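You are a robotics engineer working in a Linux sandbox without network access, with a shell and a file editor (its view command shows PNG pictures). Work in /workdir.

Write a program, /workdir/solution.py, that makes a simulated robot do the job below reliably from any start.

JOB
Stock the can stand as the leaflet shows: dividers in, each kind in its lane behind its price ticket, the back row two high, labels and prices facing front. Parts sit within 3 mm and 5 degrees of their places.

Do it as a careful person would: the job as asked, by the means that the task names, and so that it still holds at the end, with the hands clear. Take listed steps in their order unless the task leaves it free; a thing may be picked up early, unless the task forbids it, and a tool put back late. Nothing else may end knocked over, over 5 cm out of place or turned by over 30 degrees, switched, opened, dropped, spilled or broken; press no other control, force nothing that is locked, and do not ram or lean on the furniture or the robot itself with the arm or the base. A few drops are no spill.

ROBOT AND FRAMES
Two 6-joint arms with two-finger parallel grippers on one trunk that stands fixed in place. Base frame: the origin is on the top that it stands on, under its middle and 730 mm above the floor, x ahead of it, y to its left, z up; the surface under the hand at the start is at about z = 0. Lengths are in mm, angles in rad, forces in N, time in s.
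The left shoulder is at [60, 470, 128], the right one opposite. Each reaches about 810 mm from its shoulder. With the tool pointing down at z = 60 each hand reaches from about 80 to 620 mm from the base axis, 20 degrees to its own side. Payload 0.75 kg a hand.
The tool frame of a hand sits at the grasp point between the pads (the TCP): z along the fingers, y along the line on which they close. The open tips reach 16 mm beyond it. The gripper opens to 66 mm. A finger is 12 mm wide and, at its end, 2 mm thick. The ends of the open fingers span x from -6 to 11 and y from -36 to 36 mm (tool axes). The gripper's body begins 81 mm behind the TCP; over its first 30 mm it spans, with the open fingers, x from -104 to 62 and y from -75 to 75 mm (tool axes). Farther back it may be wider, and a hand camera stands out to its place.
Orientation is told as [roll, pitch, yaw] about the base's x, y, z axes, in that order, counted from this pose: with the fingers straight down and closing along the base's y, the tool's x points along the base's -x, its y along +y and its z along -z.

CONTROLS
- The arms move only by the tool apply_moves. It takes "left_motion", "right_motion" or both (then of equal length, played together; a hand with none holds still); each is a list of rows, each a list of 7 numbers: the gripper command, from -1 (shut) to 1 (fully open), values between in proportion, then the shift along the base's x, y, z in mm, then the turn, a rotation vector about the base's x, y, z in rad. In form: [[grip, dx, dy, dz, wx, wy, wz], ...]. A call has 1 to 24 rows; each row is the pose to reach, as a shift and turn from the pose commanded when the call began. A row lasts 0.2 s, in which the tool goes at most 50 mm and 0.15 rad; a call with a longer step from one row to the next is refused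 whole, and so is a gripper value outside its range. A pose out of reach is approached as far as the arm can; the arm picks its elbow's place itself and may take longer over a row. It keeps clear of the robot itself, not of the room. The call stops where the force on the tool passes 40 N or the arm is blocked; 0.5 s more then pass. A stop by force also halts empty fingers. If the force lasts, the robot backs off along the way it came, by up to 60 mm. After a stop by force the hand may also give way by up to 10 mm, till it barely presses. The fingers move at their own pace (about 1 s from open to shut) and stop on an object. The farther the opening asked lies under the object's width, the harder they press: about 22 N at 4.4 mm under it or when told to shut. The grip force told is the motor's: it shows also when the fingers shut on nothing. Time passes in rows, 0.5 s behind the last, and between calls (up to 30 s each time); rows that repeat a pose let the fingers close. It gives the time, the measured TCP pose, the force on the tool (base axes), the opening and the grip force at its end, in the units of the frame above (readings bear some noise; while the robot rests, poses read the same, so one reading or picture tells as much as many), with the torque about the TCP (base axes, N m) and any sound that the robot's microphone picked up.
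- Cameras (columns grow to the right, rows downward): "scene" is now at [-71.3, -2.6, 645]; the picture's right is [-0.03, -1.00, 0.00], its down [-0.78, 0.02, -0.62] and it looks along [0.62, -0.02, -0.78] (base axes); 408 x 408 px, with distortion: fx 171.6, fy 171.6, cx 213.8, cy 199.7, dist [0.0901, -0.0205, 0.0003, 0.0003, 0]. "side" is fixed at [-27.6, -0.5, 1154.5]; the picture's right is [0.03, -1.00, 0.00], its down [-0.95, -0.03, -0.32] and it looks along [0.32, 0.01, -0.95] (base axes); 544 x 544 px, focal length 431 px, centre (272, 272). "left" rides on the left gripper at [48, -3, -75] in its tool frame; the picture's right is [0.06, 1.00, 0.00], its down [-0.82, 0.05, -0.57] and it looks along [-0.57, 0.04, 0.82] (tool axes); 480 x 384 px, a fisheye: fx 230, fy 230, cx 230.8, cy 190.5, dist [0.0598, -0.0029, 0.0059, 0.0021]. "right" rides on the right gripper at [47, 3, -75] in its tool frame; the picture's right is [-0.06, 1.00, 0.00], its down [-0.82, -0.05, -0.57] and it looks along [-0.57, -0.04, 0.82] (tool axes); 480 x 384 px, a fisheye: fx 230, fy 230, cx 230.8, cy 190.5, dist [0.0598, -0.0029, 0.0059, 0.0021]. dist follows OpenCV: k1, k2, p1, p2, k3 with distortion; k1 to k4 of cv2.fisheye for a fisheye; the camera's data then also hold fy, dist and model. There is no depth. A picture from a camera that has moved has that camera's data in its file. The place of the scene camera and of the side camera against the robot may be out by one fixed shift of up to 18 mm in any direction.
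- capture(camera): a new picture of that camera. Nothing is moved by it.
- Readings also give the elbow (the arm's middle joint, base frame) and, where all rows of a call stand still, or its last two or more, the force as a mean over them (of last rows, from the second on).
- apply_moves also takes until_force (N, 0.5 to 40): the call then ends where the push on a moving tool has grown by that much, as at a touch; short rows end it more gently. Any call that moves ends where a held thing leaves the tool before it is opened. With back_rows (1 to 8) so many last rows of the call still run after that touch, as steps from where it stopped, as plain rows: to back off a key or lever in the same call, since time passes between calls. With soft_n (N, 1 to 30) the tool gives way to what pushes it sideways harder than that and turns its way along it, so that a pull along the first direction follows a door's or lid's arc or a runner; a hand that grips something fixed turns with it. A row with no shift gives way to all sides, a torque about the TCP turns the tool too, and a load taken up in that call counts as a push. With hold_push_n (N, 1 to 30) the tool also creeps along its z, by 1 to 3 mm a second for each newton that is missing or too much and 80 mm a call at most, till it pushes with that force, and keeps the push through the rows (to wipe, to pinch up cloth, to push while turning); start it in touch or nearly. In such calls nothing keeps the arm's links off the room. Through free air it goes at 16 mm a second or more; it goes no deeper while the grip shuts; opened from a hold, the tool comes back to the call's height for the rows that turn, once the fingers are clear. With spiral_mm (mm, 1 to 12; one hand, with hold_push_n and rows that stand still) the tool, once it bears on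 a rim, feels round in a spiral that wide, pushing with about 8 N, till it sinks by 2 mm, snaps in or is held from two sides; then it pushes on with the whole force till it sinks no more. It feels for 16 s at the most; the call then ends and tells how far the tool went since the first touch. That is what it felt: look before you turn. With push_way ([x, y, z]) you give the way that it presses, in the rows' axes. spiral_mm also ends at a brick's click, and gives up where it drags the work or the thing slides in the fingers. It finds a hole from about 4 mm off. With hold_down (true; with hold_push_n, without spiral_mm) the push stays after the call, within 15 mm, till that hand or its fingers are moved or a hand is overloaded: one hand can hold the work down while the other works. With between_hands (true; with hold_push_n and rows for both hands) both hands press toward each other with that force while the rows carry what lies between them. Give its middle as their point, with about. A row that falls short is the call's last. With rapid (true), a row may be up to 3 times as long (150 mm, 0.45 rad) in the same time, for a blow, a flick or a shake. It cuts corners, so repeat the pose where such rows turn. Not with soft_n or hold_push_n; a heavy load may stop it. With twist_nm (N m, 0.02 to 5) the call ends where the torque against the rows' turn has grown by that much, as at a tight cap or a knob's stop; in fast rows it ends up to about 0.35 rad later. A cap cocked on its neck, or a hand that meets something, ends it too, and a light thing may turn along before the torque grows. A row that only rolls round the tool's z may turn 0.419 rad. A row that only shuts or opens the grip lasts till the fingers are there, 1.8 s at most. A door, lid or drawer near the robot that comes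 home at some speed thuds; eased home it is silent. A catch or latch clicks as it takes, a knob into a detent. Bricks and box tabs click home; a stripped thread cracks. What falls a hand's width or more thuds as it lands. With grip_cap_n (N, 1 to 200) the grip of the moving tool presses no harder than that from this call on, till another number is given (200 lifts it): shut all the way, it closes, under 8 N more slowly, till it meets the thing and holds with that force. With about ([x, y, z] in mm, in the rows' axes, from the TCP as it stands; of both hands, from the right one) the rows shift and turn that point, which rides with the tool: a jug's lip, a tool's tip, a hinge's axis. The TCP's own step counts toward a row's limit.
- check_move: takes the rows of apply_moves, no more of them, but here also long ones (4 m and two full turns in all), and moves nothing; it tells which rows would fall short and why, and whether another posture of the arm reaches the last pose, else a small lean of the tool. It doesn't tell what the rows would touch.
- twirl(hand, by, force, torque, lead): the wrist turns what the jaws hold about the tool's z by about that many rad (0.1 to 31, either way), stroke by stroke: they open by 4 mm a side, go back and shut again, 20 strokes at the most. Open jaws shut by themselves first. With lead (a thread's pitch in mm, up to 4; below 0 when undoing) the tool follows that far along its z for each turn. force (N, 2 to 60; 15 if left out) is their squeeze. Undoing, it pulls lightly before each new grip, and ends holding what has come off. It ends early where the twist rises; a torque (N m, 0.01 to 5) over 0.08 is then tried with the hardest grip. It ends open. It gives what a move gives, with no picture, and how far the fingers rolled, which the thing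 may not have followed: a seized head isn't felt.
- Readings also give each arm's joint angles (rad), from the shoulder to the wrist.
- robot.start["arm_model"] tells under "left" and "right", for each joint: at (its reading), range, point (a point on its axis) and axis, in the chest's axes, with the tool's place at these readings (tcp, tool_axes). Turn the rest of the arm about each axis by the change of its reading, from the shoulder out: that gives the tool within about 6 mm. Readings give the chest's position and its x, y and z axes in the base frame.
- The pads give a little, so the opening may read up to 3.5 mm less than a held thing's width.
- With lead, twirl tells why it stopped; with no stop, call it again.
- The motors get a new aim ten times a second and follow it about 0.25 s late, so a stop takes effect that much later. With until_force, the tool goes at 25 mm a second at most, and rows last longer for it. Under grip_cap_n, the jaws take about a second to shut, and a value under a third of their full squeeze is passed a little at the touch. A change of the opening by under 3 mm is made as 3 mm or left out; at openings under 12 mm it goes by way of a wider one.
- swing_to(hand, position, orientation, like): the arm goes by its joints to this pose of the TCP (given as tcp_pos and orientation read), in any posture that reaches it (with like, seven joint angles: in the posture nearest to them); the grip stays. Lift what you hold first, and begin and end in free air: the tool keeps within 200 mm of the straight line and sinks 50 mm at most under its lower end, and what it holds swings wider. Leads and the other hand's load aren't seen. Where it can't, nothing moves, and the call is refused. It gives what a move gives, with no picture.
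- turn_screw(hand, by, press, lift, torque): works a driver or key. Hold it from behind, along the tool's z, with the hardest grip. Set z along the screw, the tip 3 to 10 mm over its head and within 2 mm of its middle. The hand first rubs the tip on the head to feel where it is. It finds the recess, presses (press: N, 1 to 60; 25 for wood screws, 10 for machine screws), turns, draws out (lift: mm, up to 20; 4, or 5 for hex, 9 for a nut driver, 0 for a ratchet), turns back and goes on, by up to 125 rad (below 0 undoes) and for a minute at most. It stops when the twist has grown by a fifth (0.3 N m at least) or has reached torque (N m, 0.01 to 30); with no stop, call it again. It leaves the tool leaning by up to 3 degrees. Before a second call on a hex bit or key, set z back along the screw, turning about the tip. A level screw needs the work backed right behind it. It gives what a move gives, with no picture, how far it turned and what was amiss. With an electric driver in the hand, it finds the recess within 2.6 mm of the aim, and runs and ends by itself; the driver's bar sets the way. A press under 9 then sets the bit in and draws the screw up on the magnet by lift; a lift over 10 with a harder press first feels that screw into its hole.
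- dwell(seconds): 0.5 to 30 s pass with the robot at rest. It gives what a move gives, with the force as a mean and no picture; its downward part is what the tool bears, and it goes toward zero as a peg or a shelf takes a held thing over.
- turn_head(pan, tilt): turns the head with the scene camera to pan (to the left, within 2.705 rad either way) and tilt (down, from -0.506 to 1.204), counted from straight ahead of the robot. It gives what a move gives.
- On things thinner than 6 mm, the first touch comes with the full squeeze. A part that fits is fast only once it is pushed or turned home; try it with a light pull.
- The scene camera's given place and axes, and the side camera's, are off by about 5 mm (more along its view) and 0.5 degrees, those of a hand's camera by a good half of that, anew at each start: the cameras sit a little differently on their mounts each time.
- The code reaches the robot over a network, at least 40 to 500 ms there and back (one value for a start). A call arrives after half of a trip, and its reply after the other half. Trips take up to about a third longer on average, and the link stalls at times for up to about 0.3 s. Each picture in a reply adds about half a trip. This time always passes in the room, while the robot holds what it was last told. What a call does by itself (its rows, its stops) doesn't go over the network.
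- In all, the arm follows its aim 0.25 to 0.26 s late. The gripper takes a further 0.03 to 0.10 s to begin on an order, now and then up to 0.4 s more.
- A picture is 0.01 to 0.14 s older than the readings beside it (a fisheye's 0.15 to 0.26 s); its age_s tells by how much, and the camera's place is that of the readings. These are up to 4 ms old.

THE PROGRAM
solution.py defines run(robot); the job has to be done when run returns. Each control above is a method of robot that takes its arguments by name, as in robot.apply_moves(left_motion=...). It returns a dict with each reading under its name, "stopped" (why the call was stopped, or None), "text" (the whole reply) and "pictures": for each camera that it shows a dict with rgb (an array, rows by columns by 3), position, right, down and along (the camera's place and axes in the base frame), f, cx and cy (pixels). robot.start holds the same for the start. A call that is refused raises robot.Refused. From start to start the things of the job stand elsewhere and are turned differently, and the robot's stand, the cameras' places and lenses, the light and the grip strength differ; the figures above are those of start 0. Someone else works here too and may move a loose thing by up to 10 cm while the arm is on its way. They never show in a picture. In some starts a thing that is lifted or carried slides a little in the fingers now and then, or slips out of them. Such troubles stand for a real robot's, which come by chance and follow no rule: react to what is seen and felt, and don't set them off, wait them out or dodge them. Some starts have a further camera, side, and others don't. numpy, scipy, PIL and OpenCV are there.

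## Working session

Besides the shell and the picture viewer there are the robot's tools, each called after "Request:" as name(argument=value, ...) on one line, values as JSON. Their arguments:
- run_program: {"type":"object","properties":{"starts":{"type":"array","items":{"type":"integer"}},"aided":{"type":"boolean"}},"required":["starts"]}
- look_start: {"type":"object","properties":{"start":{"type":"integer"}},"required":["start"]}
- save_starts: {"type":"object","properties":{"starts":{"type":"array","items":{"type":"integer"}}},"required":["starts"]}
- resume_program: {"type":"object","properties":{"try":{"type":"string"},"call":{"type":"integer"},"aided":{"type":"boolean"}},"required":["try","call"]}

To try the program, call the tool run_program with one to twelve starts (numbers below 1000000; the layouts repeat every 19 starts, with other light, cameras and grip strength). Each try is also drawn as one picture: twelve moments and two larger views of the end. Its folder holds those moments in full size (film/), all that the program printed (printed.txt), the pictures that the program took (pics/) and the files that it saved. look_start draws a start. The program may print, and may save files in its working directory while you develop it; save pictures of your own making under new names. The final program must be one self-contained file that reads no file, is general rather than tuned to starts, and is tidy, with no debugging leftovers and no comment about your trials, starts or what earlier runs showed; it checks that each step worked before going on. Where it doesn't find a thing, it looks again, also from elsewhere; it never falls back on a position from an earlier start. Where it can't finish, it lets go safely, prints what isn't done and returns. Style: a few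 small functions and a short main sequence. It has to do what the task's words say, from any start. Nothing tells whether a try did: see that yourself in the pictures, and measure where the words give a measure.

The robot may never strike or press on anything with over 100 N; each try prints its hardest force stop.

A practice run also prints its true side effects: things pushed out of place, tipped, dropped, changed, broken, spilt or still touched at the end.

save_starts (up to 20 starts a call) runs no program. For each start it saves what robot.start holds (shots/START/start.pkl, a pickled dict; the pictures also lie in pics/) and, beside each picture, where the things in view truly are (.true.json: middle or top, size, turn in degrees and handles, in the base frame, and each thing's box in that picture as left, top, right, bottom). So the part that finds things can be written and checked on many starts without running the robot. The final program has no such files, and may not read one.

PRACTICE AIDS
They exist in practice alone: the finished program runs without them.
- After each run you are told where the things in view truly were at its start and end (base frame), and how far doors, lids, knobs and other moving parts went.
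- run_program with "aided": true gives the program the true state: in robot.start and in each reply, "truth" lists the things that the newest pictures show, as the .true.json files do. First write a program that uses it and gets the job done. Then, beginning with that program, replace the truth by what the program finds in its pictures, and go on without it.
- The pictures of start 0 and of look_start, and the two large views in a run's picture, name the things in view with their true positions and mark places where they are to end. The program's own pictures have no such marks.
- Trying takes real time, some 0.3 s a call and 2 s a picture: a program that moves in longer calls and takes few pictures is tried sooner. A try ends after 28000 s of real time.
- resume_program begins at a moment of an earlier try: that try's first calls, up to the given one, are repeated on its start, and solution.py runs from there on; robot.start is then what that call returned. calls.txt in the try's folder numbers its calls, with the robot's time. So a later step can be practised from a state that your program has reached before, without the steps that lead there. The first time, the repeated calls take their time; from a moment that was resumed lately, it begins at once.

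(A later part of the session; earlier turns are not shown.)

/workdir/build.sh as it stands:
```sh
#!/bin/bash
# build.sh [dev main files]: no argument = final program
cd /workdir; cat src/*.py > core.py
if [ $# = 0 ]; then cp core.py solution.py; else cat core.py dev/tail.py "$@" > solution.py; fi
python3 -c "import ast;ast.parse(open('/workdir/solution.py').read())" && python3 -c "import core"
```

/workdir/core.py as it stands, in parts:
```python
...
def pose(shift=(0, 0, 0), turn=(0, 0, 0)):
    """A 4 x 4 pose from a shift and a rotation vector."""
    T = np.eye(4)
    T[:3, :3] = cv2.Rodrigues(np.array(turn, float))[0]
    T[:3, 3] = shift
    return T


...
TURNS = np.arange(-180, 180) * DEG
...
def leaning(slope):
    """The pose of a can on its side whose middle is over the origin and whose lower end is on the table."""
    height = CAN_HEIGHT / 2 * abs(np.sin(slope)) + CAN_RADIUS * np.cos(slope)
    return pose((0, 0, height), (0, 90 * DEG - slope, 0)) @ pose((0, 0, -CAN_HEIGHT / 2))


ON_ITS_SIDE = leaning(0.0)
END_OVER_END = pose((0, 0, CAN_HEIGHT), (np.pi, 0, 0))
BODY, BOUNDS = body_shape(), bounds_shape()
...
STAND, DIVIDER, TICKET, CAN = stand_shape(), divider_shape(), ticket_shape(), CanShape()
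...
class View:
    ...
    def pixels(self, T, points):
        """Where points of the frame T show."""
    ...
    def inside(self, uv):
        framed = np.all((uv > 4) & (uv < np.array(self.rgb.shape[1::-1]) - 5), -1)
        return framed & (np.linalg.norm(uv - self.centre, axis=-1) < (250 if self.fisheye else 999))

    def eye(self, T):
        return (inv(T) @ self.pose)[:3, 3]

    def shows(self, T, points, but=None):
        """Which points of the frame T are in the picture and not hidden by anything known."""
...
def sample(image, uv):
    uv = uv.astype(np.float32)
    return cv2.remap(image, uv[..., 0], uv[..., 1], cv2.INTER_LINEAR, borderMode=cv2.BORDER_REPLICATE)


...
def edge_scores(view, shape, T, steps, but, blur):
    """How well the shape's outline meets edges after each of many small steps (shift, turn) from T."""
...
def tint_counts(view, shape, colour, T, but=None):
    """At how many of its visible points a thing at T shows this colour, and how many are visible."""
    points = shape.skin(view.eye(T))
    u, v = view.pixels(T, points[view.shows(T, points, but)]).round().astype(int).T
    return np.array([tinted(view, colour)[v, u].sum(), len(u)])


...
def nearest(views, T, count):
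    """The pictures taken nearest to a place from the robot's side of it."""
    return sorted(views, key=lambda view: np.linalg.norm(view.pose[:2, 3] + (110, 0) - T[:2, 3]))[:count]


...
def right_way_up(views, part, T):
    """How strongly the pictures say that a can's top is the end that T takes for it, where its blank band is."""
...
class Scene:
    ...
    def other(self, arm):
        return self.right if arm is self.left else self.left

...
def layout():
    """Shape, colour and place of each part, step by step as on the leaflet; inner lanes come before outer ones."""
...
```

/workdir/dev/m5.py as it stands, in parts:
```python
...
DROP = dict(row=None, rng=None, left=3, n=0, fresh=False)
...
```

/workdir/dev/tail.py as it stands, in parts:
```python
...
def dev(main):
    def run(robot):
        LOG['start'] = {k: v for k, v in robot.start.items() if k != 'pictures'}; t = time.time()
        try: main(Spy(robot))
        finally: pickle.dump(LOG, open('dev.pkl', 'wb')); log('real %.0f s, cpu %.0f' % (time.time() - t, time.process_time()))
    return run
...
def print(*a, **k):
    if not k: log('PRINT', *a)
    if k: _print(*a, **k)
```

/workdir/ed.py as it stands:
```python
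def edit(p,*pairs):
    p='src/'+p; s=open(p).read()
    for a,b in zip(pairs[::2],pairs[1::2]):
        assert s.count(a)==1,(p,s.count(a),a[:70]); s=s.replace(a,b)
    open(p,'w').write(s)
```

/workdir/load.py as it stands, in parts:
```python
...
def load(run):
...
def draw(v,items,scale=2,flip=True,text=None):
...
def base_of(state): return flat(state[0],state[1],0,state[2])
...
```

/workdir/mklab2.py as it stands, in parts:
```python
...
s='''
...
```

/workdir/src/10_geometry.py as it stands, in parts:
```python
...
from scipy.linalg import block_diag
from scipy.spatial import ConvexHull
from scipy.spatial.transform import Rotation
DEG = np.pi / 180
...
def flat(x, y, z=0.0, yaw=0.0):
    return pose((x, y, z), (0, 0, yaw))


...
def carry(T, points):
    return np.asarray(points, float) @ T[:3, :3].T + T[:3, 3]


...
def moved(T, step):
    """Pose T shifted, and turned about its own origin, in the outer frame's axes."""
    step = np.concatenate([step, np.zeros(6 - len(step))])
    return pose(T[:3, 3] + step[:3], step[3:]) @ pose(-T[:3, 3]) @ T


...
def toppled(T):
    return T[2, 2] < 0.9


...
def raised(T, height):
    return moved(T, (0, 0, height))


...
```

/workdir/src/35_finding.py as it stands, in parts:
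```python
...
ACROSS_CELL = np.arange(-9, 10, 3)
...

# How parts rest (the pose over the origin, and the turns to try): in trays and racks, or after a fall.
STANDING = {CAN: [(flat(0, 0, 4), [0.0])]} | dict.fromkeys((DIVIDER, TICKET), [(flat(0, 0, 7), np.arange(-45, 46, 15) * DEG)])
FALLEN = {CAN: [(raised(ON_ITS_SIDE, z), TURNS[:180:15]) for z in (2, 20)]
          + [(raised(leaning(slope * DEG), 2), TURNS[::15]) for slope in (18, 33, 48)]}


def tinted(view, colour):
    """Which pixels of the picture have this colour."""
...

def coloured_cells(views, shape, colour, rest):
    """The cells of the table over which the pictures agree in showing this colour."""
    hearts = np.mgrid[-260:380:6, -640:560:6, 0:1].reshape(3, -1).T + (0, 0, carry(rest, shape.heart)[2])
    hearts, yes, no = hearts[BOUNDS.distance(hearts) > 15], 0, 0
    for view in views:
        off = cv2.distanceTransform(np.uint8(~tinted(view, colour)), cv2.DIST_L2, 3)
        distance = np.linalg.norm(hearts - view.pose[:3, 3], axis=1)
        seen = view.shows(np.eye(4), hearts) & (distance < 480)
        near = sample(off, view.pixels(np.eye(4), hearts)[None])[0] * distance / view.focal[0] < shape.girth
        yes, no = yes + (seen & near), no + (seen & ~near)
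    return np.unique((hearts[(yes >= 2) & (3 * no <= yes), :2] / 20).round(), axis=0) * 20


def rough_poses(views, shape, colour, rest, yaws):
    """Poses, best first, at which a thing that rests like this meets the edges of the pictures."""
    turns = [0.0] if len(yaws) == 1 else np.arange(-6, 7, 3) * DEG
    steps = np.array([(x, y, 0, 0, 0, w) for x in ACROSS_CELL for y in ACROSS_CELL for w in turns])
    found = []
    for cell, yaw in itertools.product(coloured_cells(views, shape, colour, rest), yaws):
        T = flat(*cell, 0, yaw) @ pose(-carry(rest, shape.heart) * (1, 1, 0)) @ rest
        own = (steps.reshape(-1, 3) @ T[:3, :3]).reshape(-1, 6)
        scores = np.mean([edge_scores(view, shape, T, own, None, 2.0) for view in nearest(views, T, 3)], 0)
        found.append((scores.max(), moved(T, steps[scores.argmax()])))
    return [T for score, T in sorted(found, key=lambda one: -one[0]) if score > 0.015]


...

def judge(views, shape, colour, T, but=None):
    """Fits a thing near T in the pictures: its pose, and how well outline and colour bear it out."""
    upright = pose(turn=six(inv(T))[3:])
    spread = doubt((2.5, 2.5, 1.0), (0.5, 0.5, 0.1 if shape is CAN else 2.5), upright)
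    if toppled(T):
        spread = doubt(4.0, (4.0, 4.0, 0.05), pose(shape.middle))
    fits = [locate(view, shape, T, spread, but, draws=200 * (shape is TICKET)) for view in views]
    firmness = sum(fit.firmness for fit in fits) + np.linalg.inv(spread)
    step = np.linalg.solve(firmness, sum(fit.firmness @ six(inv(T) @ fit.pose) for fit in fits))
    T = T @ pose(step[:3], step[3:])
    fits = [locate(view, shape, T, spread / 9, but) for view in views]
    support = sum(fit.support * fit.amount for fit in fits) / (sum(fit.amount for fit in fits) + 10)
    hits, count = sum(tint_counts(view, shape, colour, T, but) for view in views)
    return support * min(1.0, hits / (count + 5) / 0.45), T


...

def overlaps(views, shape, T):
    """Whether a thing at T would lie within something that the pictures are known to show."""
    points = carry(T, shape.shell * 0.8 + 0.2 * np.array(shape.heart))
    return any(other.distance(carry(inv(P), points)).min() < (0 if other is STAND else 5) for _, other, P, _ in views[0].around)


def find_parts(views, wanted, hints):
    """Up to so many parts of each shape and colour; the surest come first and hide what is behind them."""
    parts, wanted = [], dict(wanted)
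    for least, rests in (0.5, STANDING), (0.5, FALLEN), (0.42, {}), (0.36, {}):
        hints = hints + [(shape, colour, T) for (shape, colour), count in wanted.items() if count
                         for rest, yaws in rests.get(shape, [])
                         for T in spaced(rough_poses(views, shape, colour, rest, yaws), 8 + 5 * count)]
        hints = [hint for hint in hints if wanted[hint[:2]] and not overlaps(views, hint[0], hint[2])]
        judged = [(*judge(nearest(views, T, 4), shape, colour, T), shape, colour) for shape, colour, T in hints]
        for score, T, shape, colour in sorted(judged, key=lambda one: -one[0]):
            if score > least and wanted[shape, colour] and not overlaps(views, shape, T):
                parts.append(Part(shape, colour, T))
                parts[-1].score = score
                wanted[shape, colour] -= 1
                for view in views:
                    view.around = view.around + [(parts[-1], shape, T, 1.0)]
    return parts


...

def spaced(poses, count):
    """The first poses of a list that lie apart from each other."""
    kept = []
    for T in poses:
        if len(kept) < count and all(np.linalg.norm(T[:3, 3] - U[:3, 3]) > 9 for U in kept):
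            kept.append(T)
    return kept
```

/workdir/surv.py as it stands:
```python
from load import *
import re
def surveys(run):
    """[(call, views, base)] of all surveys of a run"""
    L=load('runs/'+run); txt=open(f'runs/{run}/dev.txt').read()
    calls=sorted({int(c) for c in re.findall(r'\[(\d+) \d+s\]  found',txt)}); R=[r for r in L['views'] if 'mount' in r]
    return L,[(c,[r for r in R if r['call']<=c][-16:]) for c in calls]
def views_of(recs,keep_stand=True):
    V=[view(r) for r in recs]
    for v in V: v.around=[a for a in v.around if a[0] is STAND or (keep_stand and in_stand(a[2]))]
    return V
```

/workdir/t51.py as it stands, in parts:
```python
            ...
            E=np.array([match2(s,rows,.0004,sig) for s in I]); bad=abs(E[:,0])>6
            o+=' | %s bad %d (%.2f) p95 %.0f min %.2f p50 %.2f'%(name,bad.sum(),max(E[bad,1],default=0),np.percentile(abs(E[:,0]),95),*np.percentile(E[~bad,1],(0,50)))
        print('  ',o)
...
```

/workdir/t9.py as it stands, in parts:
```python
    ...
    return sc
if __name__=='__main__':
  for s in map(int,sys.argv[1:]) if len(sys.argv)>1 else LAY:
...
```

```bash
cd /workdir && cat > dr <<'EOF'
#!/bin/bash
# dr RUN : drop/recovery events
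for d in runs/$1*; do echo "## $d $(tail -1 $d/dev.txt)"; grep -E "PRINT|DROP|STANDUP|STOOD|NO PLAN|left the tool" $d/dev.txt | grep -v "Not done" | sed -E 's/ +/ /g; s/\[ /[/g; s/ [0-9]+s\]/]/' | cut -c1-${2:-120} | awk '{k=$0; sub(/^\[[0-9]+\] /,"",k); if(k!=p)print; p=k}'; done
EOF
chmod +x dr; ./dr 031_start49; ./dr 031_start50; ./dr 031_start51; ./dr 031_start52
```

```text
## runs/031_start49 [1744 3829s] real 5260 s, cpu 1662
[375] DROP red can right row 7 of 15 at [77.3 -32.5 123.6]
[377] PRINT the red can is not in the right hand
[510] DROP yellow can right row 4 of 24 at [144.3 -339. 174.4]
[512] DROPPED pineapple can [141. -341.1 48. ] tilt 0 yaw -93.0
[512] PRINT the yellow can is not in the right hand
[610] DROP red can right row 7 of 17 at [9.5 7.2 135.3]
[612] DROPPED tomato paste can [-62.2 125.8 27. ] tilt 90 yaw -165.0
[612] PRINT the red can is not in the right hand
[655] STANDUP red can [-61.4 128.8 26.4] [-25.7 96.6 1. ]
[674] STOOD True red can TRUE [220. 51. 44.] yaw 255 tilt 0 z 0.0
[738] PRINT the left hand does not get to where it is sent
[780] PRINT the red can does not go into its place
[836] STANDUP red can [-105.3 99.2 25.4] [-28.7 95.8 1.8]
[856] STOOD True red can TRUE [220. 52. 44.] yaw 261 tilt 0 z 0.0
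[918] PRINT the left hand does not get to where it is sent
[967] PRINT the red can does not go into its place
[1029] STANDUP red can [-108.3 104.2 25.6] [-26.8 96.3 1.9]
[1049] STOOD True red can TRUE [221. 51. 44.] yaw 261 tilt 0 z 0.0
[1114] PRINT the left hand does not get to where it is sent
[1160] PRINT the red can does not go into its place
[1217] STANDUP red can [-113.1 119.8 25.8] [-28.4 95.9 1.1]
[1238] STOOD True red can TRUE [221. 51. 44.] yaw 260 tilt 0 z 0.0
[1304] PRINT the left hand does not get to where it is sent
[1351] PRINT the red can does not go into its place
[1405] STANDUP red can [-95.4 122.1 25.4] [-33.1 94.3 0.5]
[1429] STOOD True red can TRUE [221. 52. 44.] yaw -49 tilt 0 z 0.0
[1488] PRINT the right hand does not get to where it is sent
[1507] PRINT the right arm was stopped in row 4 (right hand): the force on the tool passed its limit at 42 N (the readin
[1516] PRINT the right arm was stopped in row 6 (right hand): the force on the tool passed its limit at 40 N (the readin
[1525] PRINT the right hand does not get to where it is sent
[1526] PRINT the red can does not go into its place
[1533] PRINT the right hand does not get to where it is sent
[1590] STANDUP red can [-99.2 -68.2 25.3] [-43.2 -90.2 -1. ]
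[1609] STOOD True red can TRUE [221. -112. 44.] yaw 61 tilt 0 z 0.0
[1674] PRINT the right hand does not get to where it is sent
[1727] PRINT the red can does not go into its place
## runs/031_start50 [1078 1983s] real 2468 s, cpu 495
[266] DROP yellow can right row 5 of 24 at [43.8 -367.3 122.3]
[268] DROPPED pineapple can [32.3 -418.7 48. ] tilt 0 yaw -45.0
[268] PRINT the yellow can is not in the right hand
[368] DROP red can right row 12 of 15 at [131.2 -33.9 125.3]
[370] PRINT the red can is not in the right hand
[490] DROP yellow can right row 8 of 24 at [132.1 -220.5 171.2]
[492] DROPPED pineapple can [191. -274.6 27. ] tilt 90 yaw 100.0
[492] PRINT the yellow can is not in the right hand
[535] STANDUP yellow can [191.9 -275.8 28.1] [98.8 15.5 -1.3]
[535] NO PLAN yellow can
[535] STOOD False yellow can TRUE [488. -304. 27.] yaw 190 tilt 90 z -10.0
[558] STANDUP yellow can [191.9 -275.8 28.1] [98.8 15.5 -1.3]
[558] NO PLAN yellow can
[558] STOOD False yellow can TRUE [488. -304. 27.] yaw 190 tilt 90 z -10.0
[583] STANDUP yellow can [191.9 -275.8 28.1] [98.8 15.5 -1.3]
[583] NO PLAN yellow can
[583] STOOD False yellow can TRUE [488. -304. 27.] yaw 190 tilt 90 z -10.0
[606] STANDUP yellow can [191.9 -275.8 28.1] [98.8 15.5 -1.3]
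[606] NO PLAN yellow can
[606] STOOD False yellow can TRUE [488. -304. 27.] yaw 190 tilt 90 z -10.0
[631] STANDUP yellow can [191.9 -275.8 28.1] [98.8 15.5 -1.3]
[631] NO PLAN yellow can
[631] STOOD False yellow can TRUE [488. -304. 27.] yaw 190 tilt 90 z -10.0
[674] STANDUP yellow can [191.9 -275.8 28.1] [98.8 15.5 -1.3]
[674] NO PLAN yellow can
[674] STOOD False yellow can TRUE [488. -304. 27.] yaw 190 tilt 90 z -10.0
[760] STANDUP yellow can [191.9 -275.8 28.1] [98.8 15.5 -1.3]
[760] NO PLAN yellow can
[760] STOOD False yellow can TRUE [488. -304. 27.] yaw 190 tilt 90 z -10.0
[819] STANDUP yellow can [191.9 -275.8 28.1] [98.8 15.5 -1.3]
[819] NO PLAN yellow can
[819] STOOD False yellow can TRUE [488. -304. 27.] yaw 190 tilt 90 z -10.0
[819] PRINT no yellow can is within reach
[861] STANDUP yellow can [192.3 -275.9 28.1] [98.7 16.1 -1. ]
[861] NO PLAN yellow can
[861] STOOD False yellow can TRUE [488. -304. 27.] yaw 190 tilt 90 z -10.0
[861] PRINT no yellow can is within reach
[904] STANDUP yellow can [192. -275.5 28.9] [98.7 15.7 -2.4]
[904] NO PLAN yellow can
[904] STOOD False yellow can TRUE [488. -304. 27.] yaw 190 tilt 90 z -10.0
[904] PRINT no yellow can is within reach
[947] STANDUP yellow can [192. -275.9 28.4] [98.7 15.9 -1.1]
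[947] NO PLAN yellow can
[947] STOOD False yellow can TRUE [488. -304. 27.] yaw 190 tilt 90 z -10.0
[947] PRINT no yellow can is within reach
[990] STANDUP yellow can [192.3 -275.7 28.3] [98.8 15.6 -2. ]
[990] NO PLAN yellow can
[990] STOOD False yellow can TRUE [488. -304. 27.] yaw 190 tilt 90 z -10.0
[990] PRINT no yellow can is within reach
[1033] STANDUP yellow can [192.2 -275.9 28.1] [98.7 16. -1.4]
[1033] NO PLAN yellow can
[1033] STOOD False yellow can TRUE [488. -304. 27.] yaw 190 tilt 90 z -10.0
[1033] PRINT no yellow can is within reach
[1076] STANDUP yellow can [191.9 -275.5 28.9] [98.8 15.5 -2.6]
[1076] NO PLAN yellow can
[1076] STOOD False yellow can TRUE [488. -304. 27.] yaw 190 tilt 90 z -10.0
[1076] PRINT no yellow can is within reach
## runs/031_start51 [428 976s] real 3260 s, cpu 1618
[167] TEXT ['stopped in row 9 (left hand): the held thing left the tool; the commanded pose is now the measured one']
[167] PRINT the white divider is not in the left hand
[211] PRINT no white divider is within reach
## runs/031_start52 [1314 2543s] real 3460 s, cpu 746
[418] DROP blue can left row 5 of 20 at [70.4 230.8 89.4]
[420] DROPPED herring can [84.2 297.1 45. ] tilt 55 yaw -133.0
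[420] PRINT the blue can is not in the left hand
[462] STANDUP blue can [83.3 294.6 45.1] [-4.7 81. 58.5]
[485] STOOD True blue can TRUE [223. -110. 44.] yaw 210 tilt 0 z 0.0
[541] DROP blue can left row 3 of 23 at [-33.2 428.2 125.8]
[543] DROPPED herring can [-42.2 452.3 48. ] tilt 0 yaw -58.0
[543] PRINT the blue can is not in the left hand
[668] DROP green can right row 6 of 21 at [59.4 -309.3 124.1]
[670] DROPPED baked beans can [65.5 -320.9 136. ] tilt 0 yaw -108.0
[670] PRINT the green can is not in the right hand
[733] TEXT ['stopped in row 5 (right hand): the held thing left the tool; the commanded pose is now the measured one']
[733] PRINT the green can is not in the right hand
[778] STANDUP green can [364.8 -206.8 40.6] [74.1 -59.2 -31.8]
[778] NO PLAN green can
[778] STOOD False green can TRUE [676. -233. 27.] yaw -57 tilt 90 z -1.0
[801] STANDUP green can [364.8 -206.8 40.6] [74.1 -59.2 -31.8]
[801] NO PLAN green can
[801] STOOD False green can TRUE [676. -233. 27.] yaw -57 tilt 90 z -1.0
[801] PRINT no green can is within reach
[843] STANDUP green can [372.8 -203.3 31.1] [59.2 -80.5 -4.9]
[843] NO PLAN green can
[843] STOOD False green can TRUE [676. -233. 27.] yaw -57 tilt 90 z -1.0
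[863] STANDUP green can [372.8 -203.3 31.1] [59.2 -80.5 -4.9]
[863] NO PLAN green can
[863] STOOD False green can TRUE [676. -233. 27.] yaw -57 tilt 90 z -1.0
[891] STANDUP green can [372.8 -203.3 31.1] [59.2 -80.5 -4.9]
[891] NO PLAN green can
[891] STOOD False green can TRUE [676. -233. 27.] yaw -57 tilt 90 z -1.0
[1009] STANDUP green can [372.8 -203.3 31.1] [59.2 -80.5 -4.9]
[1009] NO PLAN green can
[1009] STOOD False green can TRUE [676. -233. 27.] yaw -57 tilt 90 z -1.0
[1055] STANDUP green can [372.8 -203.3 31.1] [59.2 -80.5 -4.9]
[1055] NO PLAN green can
[1055] STOOD False green can TRUE [676. -233. 27.] yaw -57 tilt 90 z -1.0
[1055] PRINT no green can is within reach
[1097] STANDUP green can [378.2 -203.2 28.2] [58.4 -81.1 -4.9]
[1097] NO PLAN green can
[1097] STOOD False green can TRUE [676. -233. 27.] yaw -57 tilt 90 z -1.0
[1097] PRINT no green can is within reach
[1140] STANDUP green can [379.5 -203.8 27.9] [56.1 -82.7 -3.8]
[1140] NO PLAN green can
[1140] STOOD False green can TRUE [676. -233. 27.] yaw -57 tilt 90 z -1.0
[1140] PRINT no green can is within reach
[1183] STANDUP green can [380.8 -203.8 27.3] [56.1 -82.7 -3.1]
[1183] NO PLAN green can
[1183] STOOD False green can TRUE [676. -233. 27.] yaw -57 tilt 90 z -1.0
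[1183] PRINT no green can is within reach
[1226] STANDUP green can [382.2 -203.8 26.2] [55.7 -83. -2.6]
[1226] NO PLAN green can
[1226] STOOD False green can TRUE [676. -233. 27.] yaw -57 tilt 90 z -1.0
[1226] PRINT no green can is within reach
[1269] STANDUP green can [382.8 -204.2 25.7] [55.8 -83. -2.1]
[1269] NO PLAN green can
[1269] STOOD False green can TRUE [676. -233. 27.] yaw -57 tilt 90 z -1.0
[1269] PRINT no green can is within reach
[1312] STANDUP green can [383.2 -204. 25.6] [54.8 -83.6 -2.5]
[1312] NO PLAN green can
[1312] STOOD False green can TRUE [676. -233. 27.] yaw -57 tilt 90 z -1.0
[1312] PRINT no green can is within reach
```

```bash
cd /workdir && cat > dr <<'EOF'
#!/bin/bash
# dr RUN : drop/recovery events
for d in runs/$1*; do echo "## $d $(tail -1 $d/dev.txt)"; grep -E "PRINT|DROP|STANDUP|STOOD True|NO PLAN|left the tool" $d/dev.txt | grep -Ev "Not done|is not in the .* hand" | sed -E 's/ +/ /g; s/\[ /[/g; s/ [0-9]+s\]/]/' | cut -c1-${2:-100} | awk '{k=$2 $3 $4 $5 $6; if($2=="STANDUP")k=$3 int(substr($5,2)/25) int($6/25); if($2~/DROP/ || s[k]++<2)print}'; done
EOF
./dr 031_start53; ./dr 031_start54
```

```text
## runs/031_start53 [1658 3794s] real 5136 s, cpu 1574
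[435] DROP blue can left row 13 of 21 at [77.7 103.1 124.4]
[437] DROPPED herring can [38.4 102.8 68. ] tilt 133 yaw -115.0
[542] DROP red can left row 3 of 24 at [49.8 380.2 139.4]
[544] DROPPED tomato paste can [58.1 378.6 48. ] tilt 0 yaw -79.0
[544] DROPPED herring can [38.4 102.7 68. ] tilt 133 yaw -115.0
[628] DROP green can right row 13 of 21 at [52.1 -99.6 124.6]
[630] DROPPED baked beans can [-159. 349. 27.] tilt 90 yaw -83.0
[630] DROPPED herring can [38.5 102.8 68. ] tilt 133 yaw -115.0
[673] STANDUP green can [-170.8 364.1 27.6] [-99.2 -12.5 1.6]
[705] STOOD True green can TRUE [221. -108. 44.] yaw 151 tilt 0 z 0.0
[792] PRINT the left arm was stopped in row 7 (left hand): the force on the tool passed its limit at
[802] PRINT the left hand does not get to where it is sent
[815] PRINT the left hand does not get to where it is sent
[847] PRINT the blue can does not go into its place
[901] STANDUP blue can [-109.4 88.5 26.6] [-67.5 73.8 2.2]
[924] STOOD True blue can TRUE [225. 53. 44.] yaw 194 tilt 0 z 0.0
[1051] PRINT the blue can does not go into its place
[1106] STANDUP blue can [-102.5 60.5 25.8] [89.6 44.5 2. ]
[1129] STOOD True blue can TRUE [223. 52. 44.] yaw 26 tilt 0 z 0.0
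[1193] PRINT the left arm was stopped in row 5 (left hand): the force on the tool passed its limit a
[1276] STANDUP blue can [-109.6 73.1 26.7] [88.7 -46. -2.1]
[1457] STANDUP blue can [-95.2 101.9 26.4] [22.9 -97.3 -1.3]
[1476] PRINT the right hand fell short of where it was sent
[1530] STANDUP blue can [-92.7 101.9 26.7] [23. -97.3 -2.2]
## runs/031_start54 [1422 3237s] real 4441 s, cpu 1188
[383] DROP red can right row 8 of 15 at [105.9 -33.9 123.7]
[510] DROP blue can left row 9 of 20 at [36.5 125.3 119.4]
[512] DROPPED herring can [55.1 176.9 60. ] tilt 31 yaw -107.0
[554] STANDUP blue can [50.1 182.9 54.6] [14. -59.9 78.8]
[576] STOOD True blue can TRUE [221. -76. 44.] yaw -4 tilt 0 z 0.0
[631] DROP blue can left row 4 of 15 at [7.9 86.5 113.4]
[633] DROPPED herring can [-96.5 -145.7 27. ] tilt 90 yaw 91.0
[675] STANDUP blue can [-98.9 -147. 26. ] [-100. -1.6 0.9]
[695] STOOD True blue can TRUE [220. -164. 44.] yaw -7 tilt 0 z 0.0
[832] PRINT the right hand does not get to where it is sent
[839] PRINT the right arm was stopped in row 6 (right hand): the force on the tool passed its limit 
[846] PRINT the right arm was stopped in row 4 (right hand): the force on the tool passed its limit 
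[859] PRINT the red can does not go into its place
[878] PRINT the red can does not go into its place
[1118] STANDUP red can [-148.6 -4.3 26.6] [74.3 66.9 -0.8]
[1145] STOOD True red can TRUE [222. -76. 44.] yaw 202 tilt 0 z 0.0
[1420] PRINT the green can is not in its place
```

View /workdir/runs/031_start51/film.png

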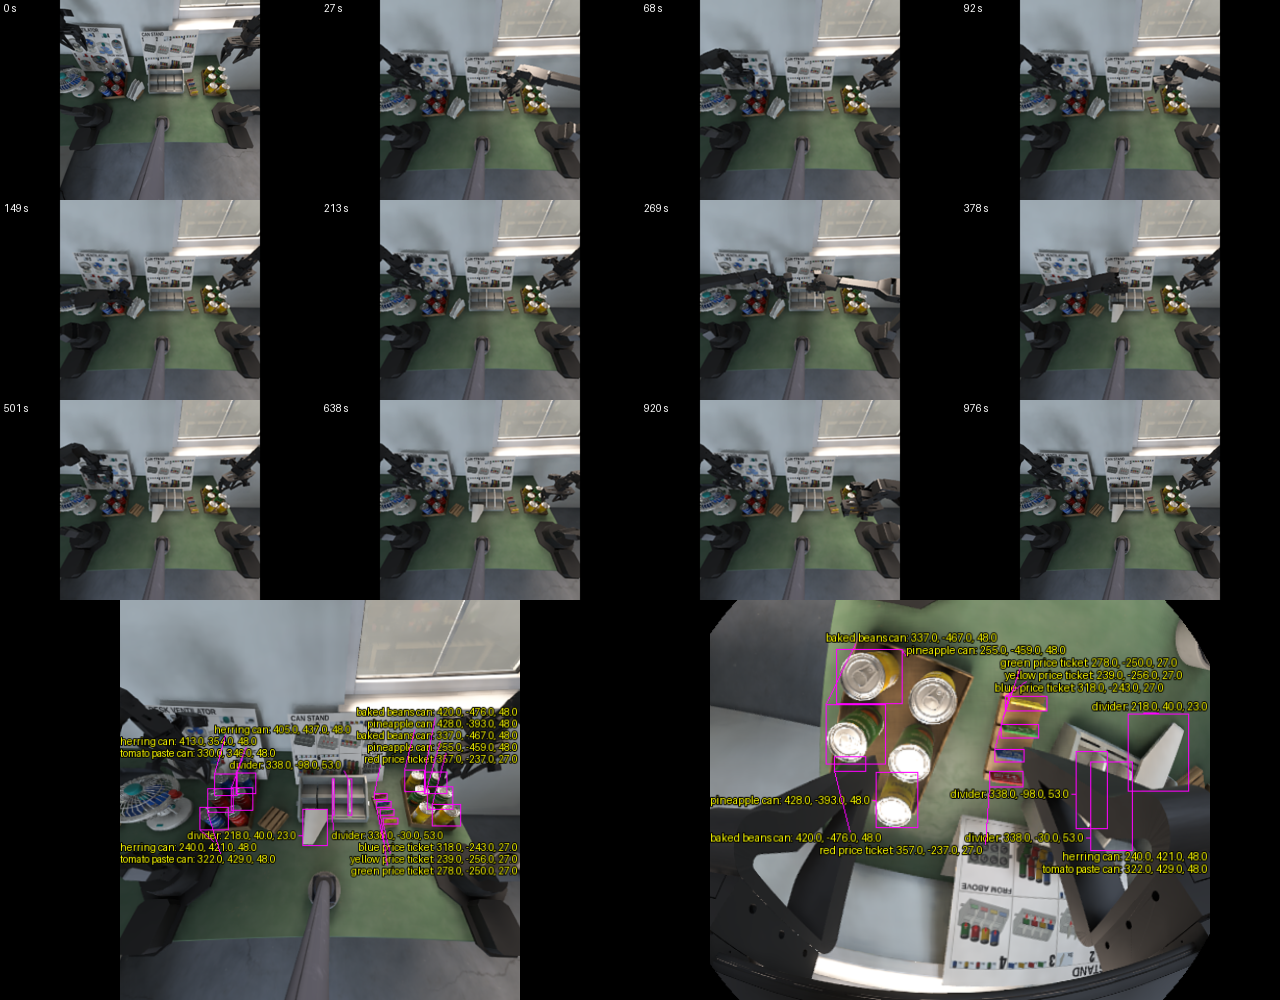

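```bash
cd /workdir && cat > sv.py <<'EOF'
# sv.py run:call[:x,y,z] ... : crops of the survey views after a call around a point -> v/a.png
from surv import *
import sys
rows=[]
for a in sys.argv[1:]:
    run,call,p=a.split(':'); p=np.array(eval(p),float); L=load('runs/'+run)
    R=[r for r in L['views'] if 'mount' in r and r['call']>int(call)][:20]; V=views_of(R); T=pose(p); row=[]
    V=[v for v in V if v.inside(v.pixels(T,np.zeros((1,3))))[0]]
    for v in nearest(V,T,6):
        u=v.pixels(T,np.zeros((1,3)))[0]; im=cv2.getRectSubPix(v.rgb[...,::-1].copy(),(160,160),tuple(map(float,u)))[::-1,::-1]
        row.append(cv2.resize(im,(220,220),interpolation=cv2.INTER_CUBIC))
    rows.append(np.hstack(row+[np.zeros_like(row[0])]*(6-len(row))))
cv2.imwrite('v/a.png',np.vstack(rows))
EOF
python3 sv.py 031_start49:377:60,-34,60 031_start54:385:80,-34,70 031_start53:437:38,102,68 031_start52:670:65,-320,100 031_start50:492:191,-275,27; for r in 49 54; do grep -A14 -m1 "PRINT the red can is not" runs/031_start$r/dev.txt | head -3; grep " found red" runs/031_start$r/dev.txt | sed -n 5,9p; done; grep "^\[71[0-9].* found" runs/031_start52/dev.txt
```

```text
[377 866s] PRINT the red can is not in the right hand
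[377 866s] WITHDRAW
[378 868s]   glide right [ 77.2 -32.8 196.7] miss [ 0.2 -0.8  0.4 -0.2  0.1  0.1] op 66.0 F [-6.4, -6.8, -4.3]
[420 937s]  found red can 0.74 [  0.3 364.8   5.1 -15. ] 
[420 937s]  found red can 0.73 [ 21.8 445.6   5.4 -25. ] 
[555 1225s]  found red can 0.75 [ 21.4 445.7   5.6 -25. ] 
[655 1444s]  found red can 0.77 [-50.1  86.3  25.7  80.4] LYING [-61.4 128.8  26.4] [-25.7  96.6   1. ]
[718 1586s]  found red can 0.73 [ -76.1   81.6   -0.  -124.5] 
[385 917s] PRINT the red can is not in the right hand
[385 917s] WITHDRAW
[386 920s]   glide right [105.2 -34.6 195.1] miss [ 0.7  0.  -2.2 -0.3  0.3 -0. ] op 66.1 F [-5.2, -6.1, -2.3]
[428 995s]  found red can 0.69 [ 43.  371.    6.3   4. ] 
[428 995s]  found red can 0.65 [ 44.7 454.6   5.7  -9. ] 
[554 1276s]  found red can 0.65 [ 45.1 454.9   5.7  -9. ] 
[619 1427s]  found red can 0.68 [ 45.5 455.    5.4 -10. ] 
[675 1562s]  found red can 0.65 [ 46.2 455.4   4.9 -11. ] 
[713 1402s]  found red can 0.77 [ 33.4 449.3   5.6 -13. ] 
[713 1402s]  found blue can 0.74 [ -73.6  -80.3   -0.2 -150. ] 
[713 1402s]  found blue can 0.64 [116.6 444.7   5.3 -52. ] 
[713 1402s]  found yellow can 0.59 [ -24.7 -426.3    6.6   33. ] 
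[713 1402s]  found green can 0.47 [  60.1 -342.1    5.7  -28. ] 
```

View /workdir/v/a.png

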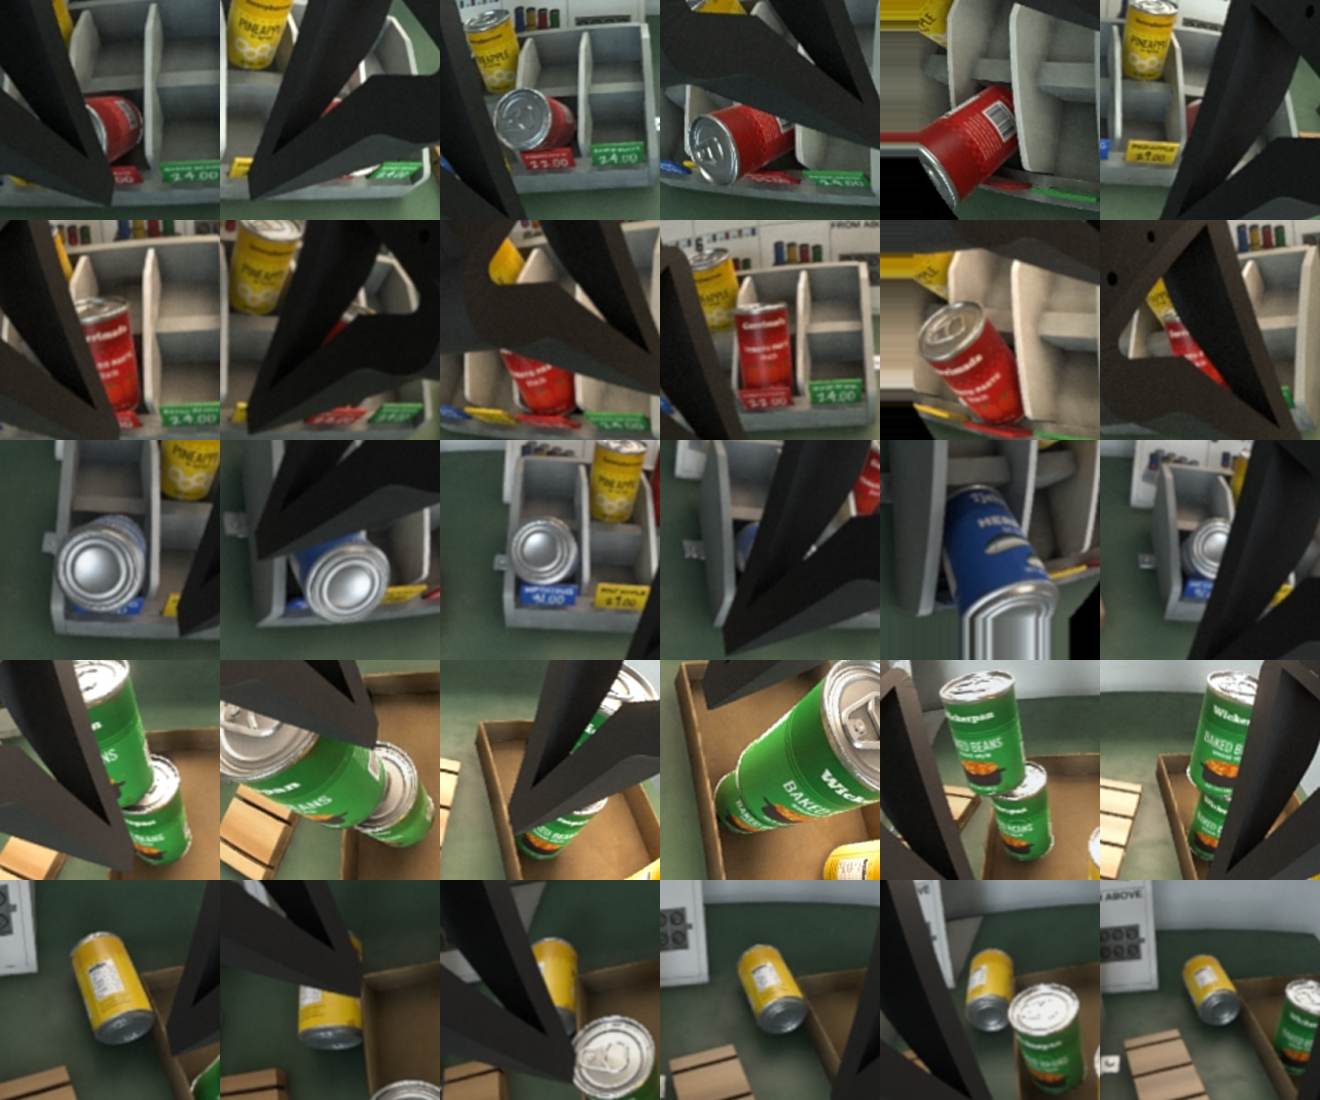

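```bash
cd /workdir
python3 - <<'EOF'
from ed import edit
edit('35_finding.py','''# How parts rest (the pose over the origin, and the turns to try): in trays and racks, or after a fall.
STANDING = {CAN: [(flat(0, 0, 4), [0.0])]} | dict.fromkeys((DIVIDER, TICKET), [(flat(0, 0, 7), np.arange(-45, 46, 15) * DEG)])
FALLEN = {CAN: [(raised(ON_ITS_SIDE, z), TURNS[:180:15]) for z in (2, 20)]
          + [(raised(leaning(slope * DEG), 2), TURNS[::15]) for slope in (18, 33, 48)]}
''','''AXES = [flat(0, 0, 0, yaw) @ pose(turn=(0, tilt, 0)) for tilt in np.arange(0, 91, 15) * DEG
        for yaw in np.linspace(0, 2 * np.pi, 1 + int(23 * np.sin(tilt)), endpoint=False)]
''','''def coloured_cells(views, shape, colour, rest):
    """The cells of the table over which the pictures agree in showing this colour."""
    hearts = np.mgrid[-260:380:6, -640:560:6, 0:1].reshape(3, -1).T + (0, 0, carry(rest, shape.heart)[2])
    hearts, yes, no = hearts[BOUNDS.distance(hearts) > 15], 0, 0
    for view in views:
        off = cv2.distanceTransform(np.uint8(~tinted(view, colour)), cv2.DIST_L2, 3)
        distance = np.linalg.norm(hearts - view.pose[:3, 3], axis=1)
        seen = view.shows(np.eye(4), hearts) & (distance < 480)
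        near = sample(off, view.pixels(np.eye(4), hearts)[None])[0] * distance / view.focal[0] < shape.girth
        yes, no = yes + (seen & near), no + (seen & ~near)
    return np.unique((hearts[(yes >= 2) & (3 * no <= yes), :2] / 20).round(), axis=0) * 20


def rough_poses(views, shape, colour, rest, yaws):
    """Poses, best first, at which a thing that rests like this meets the edges of the pictures."""
    turns = [0.0] if len(yaws) == 1 else np.arange(-6, 7, 3) * DEG
    steps = np.array([(x, y, 0, 0, 0, w) for x in ACROSS_CELL for y in ACROSS_CELL for w in turns])
    found = []
    for cell, yaw in itertools.product(coloured_cells(views, shape, colour, rest), yaws):
        T = flat(*cell, 0, yaw) @ pose(-carry(rest, shape.heart) * (1, 1, 0)) @ rest
        own = (steps.reshape(-1, 3) @ T[:3, :3]).reshape(-1, 6)
        scores = np.mean([edge_scores(view, shape, T, own, None, 2.0) for view in nearest(views, T, 3)], 0)
        found.append((scores.max(), moved(T, steps[scores.argmax()])))
    return [T for score, T in sorted(found, key=lambda one: -one[0]) if score > 0.015]
''','''def off_colour(views, colour, points):
    """By how many mm each picture misses this colour at each point; not a number where it does not show the point."""
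    misses = []
    for view in views:
        off = cv2.distanceTransform(np.uint8(~tinted(view, colour)), cv2.DIST_L2, 3)
        u, v = np.clip(view.pixels(np.eye(4), points).round().astype(int), 0, np.array(off.shape[::-1]) - 1).T
        distance = np.linalg.norm(points - view.pose[:3, 3], axis=1)
        seen = (distance < 480) & (BOUNDS.distance(points) > 15)
        seen[seen] = view.shows(np.eye(4), points[seen])
        misses.append(np.where(seen, off[v, u] * distance / view.focal[0], np.nan))
    return np.array(misses)


def best_met(views, shape, poses, steps):
    """Each pose after that one of the steps which best brings its outline onto edges; the best of them first."""
    found = []
    for T in poses:
        scores = np.mean([edge_scores(view, shape, T, steps, None, 2.0) for view in nearest(views, T, 3)], 0)
        found.append((scores.max(), T @ pose(*steps[scores.argmax()].reshape(2, 3))))
    return [T for score, T in sorted(found, key=lambda one: -one[0]) if score > 0.015]


def standing_poses(views, shape, colour):
    """Poses, best first, at which a part may stand in a tray or a rack or on the table."""
    foot, yaws, turns = (4, [0], [0]) if shape is CAN else (7, range(-45, 46, 15), range(-6, 7, 3))
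    hearts = np.mgrid[-260:380:6, -640:560:6, foot:foot + 1].reshape(3, -1).T + shape.heart
    misses = off_colour(views, colour, hearts)
    yes, no = (misses < shape.girth).sum(0), (misses >= shape.girth).sum(0)
    cells = np.unique((hearts[(yes >= 2) & (3 * no <= yes), :2] / 20).round(), axis=0) * 20
    steps = np.array([(x, y, 0, 0, 0, turn * DEG) for x in ACROSS_CELL for y in ACROSS_CELL for turn in turns])
    return best_met(views, shape, [flat(*cell, foot, yaw * DEG) for cell in cells for yaw in yaws], steps)


def fallen_poses(views, shape, colour):
    """Poses, best first, at which a can may have come to rest after a fall: at any height, and leaning any way."""
    if shape is not CAN:
        return []
    grid = np.mgrid[-260:380:12, -640:560:12, 4:210:12]
    points = grid.reshape(3, -1).T
    votes = np.maximum(1 - off_colour(views, colour, points) / 35, -1)
    agreed = np.nansum(votes, 0) / (np.isfinite(votes).sum(0) + 2)
    agreed = gaussian_filter(np.maximum(agreed, 0).reshape(grid.shape[1:]) ** 2, 1.0, mode="constant").ravel()
    spots = spaced([pose(points[i]) for i in np.argsort(-agreed)[:300] if agreed[i] > 0.1], 5, 23)
    steps = np.mgrid[-15:16:5, -15:16:5, -15:16:5, :1, :1, :1].reshape(6, -1).T
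    return best_met(views, CAN, [spot @ axis @ pose(-CAN.middle) for spot in spots for axis in AXES], steps)
''','''def judge(views, shape, colour, T, but=None):''','''def judge(views, shape, colour, T, but=None, loose=False):''',
'''    if toppled(T):
        spread''','''    if loose:
        spread''',
'''    for least, rests in (0.5, STANDING), (0.5, FALLEN), (0.42, {}), (0.36, {}):
        hints = hints + [(shape, colour, T) for (shape, colour), count in wanted.items() if count
                         for rest, yaws in rests.get(shape, [])
                         for T in spaced(rough_poses(views, shape, colour, rest, yaws), 8 + 5 * count)]
        hints = [hint for hint in hints if wanted[hint[:2]] and not overlaps(views, hint[0], hint[2])]
        judged = [(*judge(nearest(views, T, 4), shape, colour, T), shape, colour) for shape, colour, T in hints]
''','''    hints = [(*hint, False) for hint in hints]
    for least, search in (0.5, standing_poses), (0.5, fallen_poses), (0.42, None), (0.36, None):
        hints += [(shape, colour, T, search is fallen_poses) for (shape, colour), count in wanted.items() if count and search
                  for T in spaced(search(views, shape, colour), 8 + 5 * count, 9)]
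        hints = [hint for hint in hints if wanted[hint[:2]] and not overlaps(views, hint[0], hint[2], 9 * hint[3])]
        judged = [(*judge(nearest(views, T, 4), shape, colour, T, None, loose), shape, colour) for shape, colour, T, loose in hints]
''','''def overlaps(views, shape, T):''','''def overlaps(views, shape, T, slack=0):''',
'''< (0 if other is STAND else 5) for''','''< (0 if other is STAND else 5) - slack for''',
'''def spaced(poses, count):
    """The first poses of a list that lie apart from each other."""''','''def spaced(poses, count, distance):
    """The first poses of a list that lie some distance from each other."""''','''U[:3, 3]) > 9 for''','''U[:3, 3]) > distance for''')
edit('10_geometry.py','from scipy.spatial import ConvexHull','from scipy.ndimage import gaussian_filter\nfrom scipy.spatial import ConvexHull','return T[2, 2] < 0.9','return T[2, 2] < 0.985')
EOF
./build.sh; cat > t83.py <<'EOF'
# offline: surveys (20 views) with fallen cans
from surv import *
import time,sys
def offline(run,call,show=False):
    L=load('runs/'+run); R=[r for r in L['views'] if 'mount' in r and r['call']>call][:20 if run>'028' else 16]; V=views_of(R); t=time.time()
    wanted=collections.Counter((s,c) for s,c,_ in layout()); wanted.subtract((a[1],a[0][0]) for a in V[0].around[1:])
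    P=find_parts(V,wanted,layout()); base=base_of(R[-1]['state'])
    print(run,call,'%.0f s'%(time.time()-t), len(P),'of',sum(wanted.values()),'min %.2f'%min([p.score for p in P]+[1]))
    tr={t['name']+str(np.round(np.array(t['centre'])/20)):t for r in R for t in r['truth'] or []}
    for t_ in tr.values():
        if t_['tilt']>5: print('   TRUE',t_['name'],carry(base,t_['centre']),'tilt',t_['tilt'],'yaw',t_['yaw'])
    for p in P:
        o=''
        if toppled(p.pose): o='up %.2f vs %.2f tilt %.0f yaw %.0f'%(right_way_up(V,p,p.pose),right_way_up(V,p,p.pose@END_OVER_END),np.degrees(np.arccos(p.pose[2,2])),np.degrees(np.arctan2(*p.pose[1::-1,2])))
        if o or show or p.pose[2,3]>12: print('  ',p,'%.2f'%p.score,carry(p.pose,p.shape.middle),o)
    return L,V,P
CASES='031_start49:377 031_start54:385 031_start53:437 031_start52:670 031_start50:492 031_start52:420 031_start54:512 031_start54:633 031_start49:612 031_start53:630 029_start42:796 029_start45:548 026_start7:642 026_start0:434 026_start0:930 031_start52:735'.split()
if __name__=='__main__':
    A=sys.argv[1:]
    for a in CASES[int(A[0])::2] if len(A[0])==1 else A:
        run,call=a.split(':'); offline(run,int(call))
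EOF
(python3 t83.py 0 > /tmp/a.txt &  python3 t83.py 1 > /tmp/b.txt; wait); cat /tmp/a.txt /tmp/b.txt
```

```text
031_start49 377 24 s 11 of 11 min 0.53
   red can 0.64 [ 34.6 -28.8  65.2] up 2.93 vs 3.18 tilt 45 yaw 174
031_start53 437 26 s 8 of 9 min 0.56
   TRUE herring can [ 38.4 102.8  68. ] tilt 133 yaw -115.0
031_start50 492 32 s 8 of 8 min 0.57
   TRUE pineapple can [ 191.1 -274.6   27. ] tilt 90 yaw 100.0
   yellow can 0.67 [ 192.8 -276.3   27.2] up 3.16 vs 1.76 tilt 91 yaw 9
031_start54 512 34 s 9 of 9 min 0.52
   TRUE herring can [ 55.2 176.8  60. ] tilt 31 yaw -107.0
   blue can 0.66 [ 51.2 178.3  60.9] up 3.89 vs 2.44 tilt 30 yaw -82
   red can 0.60 [ 54.5 -32.3  66.9] up 2.55 vs 2.47 tilt 32 yaw -2
031_start49 612 25 s 6 of 7 min 0.53
   TRUE tomato paste can [-62.2 125.8  27. ] tilt 90 yaw -165.0
   red can 0.82 [-61.3 128.7  26.4] up 3.13 vs 2.27 tilt 90 yaw 105
029_start42 796 17 s 2 of 2 min 0.62
   TRUE baked beans can [ 198.5 -320.8   47. ] tilt 58 yaw -111.0
   green can 0.77 [ 195.  -319.9   50.5] up 3.11 vs 1.67 tilt 57 yaw 79
026_start7 642 18 s 3 of 3 min 0.61
   TRUE tomato paste can [-87.  72.  27.] tilt 90 yaw -124.0
   red can 0.75 [-84.8  75.6  26.6] up 2.68 vs 1.95 tilt 90 yaw 146
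026_start0 930 28 s 2 of 2 min 0.65
   TRUE herring can [ 62.  205.7  50. ] tilt 90 yaw 174.0
   blue can 0.77 [ 64.4 203.1  50. ] up 2.98 vs 2.43 tilt 91 yaw -95
   green can 0.65 [ 172.7 -188.    25.8] up 2.95 vs 1.76 tilt 91 yaw 89
031_start54 385 27 s 10 of 11 min 0.53
031_start52 670 22 s 6 of 6 min 0.53
   green can 0.60 [  58.8 -326.3  136. ] 
031_start52 420 23 s 9 of 9 min 0.54
   TRUE herring can [ 84.3 297.1  45. ] tilt 55 yaw -133.0
   blue can 0.81 [ 83.6 294.5  44.4] up 3.36 vs 2.32 tilt 55 yaw 93
031_start54 633 34 s 9 of 9 min 0.53
   TRUE herring can [ -96.4 -145.7   27. ] tilt 90 yaw 91.0
   blue can 0.67 [ -98.2 -146.6   24.6] up 3.37 vs 2.13 tilt 90 yaw -178
   red can 0.62 [ 55.6 -32.3  67.7] up 2.56 vs 2.28 tilt 29 yaw -5
031_start53 630 34 s 5 of 6 min 0.60
   TRUE baked beans can [-160.9  363.    27. ] tilt 90 yaw -82.0
   TRUE herring can [ 38.5 102.8  68. ] tilt 133 yaw -115.0
   green can 0.68 [-169.6  364.5   27.3] up 3.01 vs 2.00 tilt 92 yaw -174
029_start45 548 20 s 4 of 4 min 0.52
   TRUE pineapple can [ -65.7 -354.    30. ] tilt 90 yaw -99.0
   yellow can 0.69 [ -62.8 -353.6   30.2] up 2.84 vs 2.25 tilt 90 yaw 172
026_start0 434 36 s 9 of 9 min 0.56
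   TRUE herring can [ 61.9 205.8  50. ] tilt 90 yaw 174.0
   blue can 0.79 [ 64.4 203.1  49.9] up 2.96 vs 2.40 tilt 91 yaw -95
031_start52 735 22 s 5 of 6 min 0.58
   TRUE baked beans can [ 385.5 -196.4   27. ] tilt 90 yaw -147.0
   green can 0.58 [ 54.7 -97.4  60.2] 
```

```bash
cd /workdir && cat > t85.py <<'EOF'
from t83 import *
def dbg(run,call,colour,c):
    L,V,P=offline(run,call); c=np.array(c)
    for v in V: v.around=[a for a in v.around if a[0] not in P or np.linalg.norm(carry(a[2],CAN.middle)-c)>15]
    out=[]
    for T in spaced(fallen_poses(V,CAN,colour),13,9):
        s,U=judge(nearest(V,T,4),CAN,colour,T,None,True); out.append((s,U))
        h,n=sum(tint_counts(v,CAN,colour,U) for v in nearest(V,T,4))
        print('   ',carry(T,CAN.middle),'%.2f'%s,carry(U,CAN.middle),U[:3,2]*100,overlaps(V,CAN,T,9),overlaps(V,CAN,U),h,n) if np.linalg.norm(carry(U,CAN.middle)-c)<14 else 0
    s,U=max(out,key=lambda x:x[0]); row=[]
    for v in nearest(V,U,6):
        im=draw(v,[(CAN,U,(0,255,255))],2,False); u=(v.pixels(U,CAN.middle[None])[0]+.5)*2
        row.append(cv2.getRectSubPix(im,(220,260),tuple(map(float,u)))[::-1,::-1])
    return np.hstack(row)
cv2.imwrite('v/a.png',np.vstack([dbg('031_start53',437,'blue',(38,103,68)),dbg('031_start54',385,'red',(55,-32,67)),dbg('031_start49',612,'red',(35,-29,65))]))
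EOF
python3 t85.py | grep -v TRUE
```

```text
031_start53 437 26 s 8 of 9 min 0.56
031_start54 385 25 s 10 of 11 min 0.53
    [ 48.  -32.6  66.6] 0.33 [ 49.  -32.2  60.8] [92.7 20.8 31.1] False True 94 126
031_start49 612 25 s 6 of 7 min 0.53
   red can 0.82 [-61.3 128.7  26.4] up 3.13 vs 2.27 tilt 90 yaw 105
    [ 42.5 -35.7  57. ] 0.18 [ 40.5 -34.7  59.7] [-49.9 -86.6   3.1] False True 53 121
    [ 44.6 -36.2  67.5] 0.37 [ 40.8 -39.4  67.7] [-77.1  29.7  56.3] False True 128 187
    [ 34.9 -28.9  66.1] 0.63 [ 35.1 -28.1  64.9] [-70.2   7.3  70.9] False True 160 175
    [ 31.4 -40.5  66.1] 0.41 [ 33.3 -39.3  61.9] [-63.5  28.7  71.7] False True 138 184
    [ 31.3 -30.5  65.5] 0.17 [ 30.6 -35.7  68.6] [-27.   94.4  18.9] False True 57 161
    [ 34.3 -29.8  70.4] 0.08 [ 36.1 -24.9  66.1] [ 0.9 97.  24.3] False True 17 125
```

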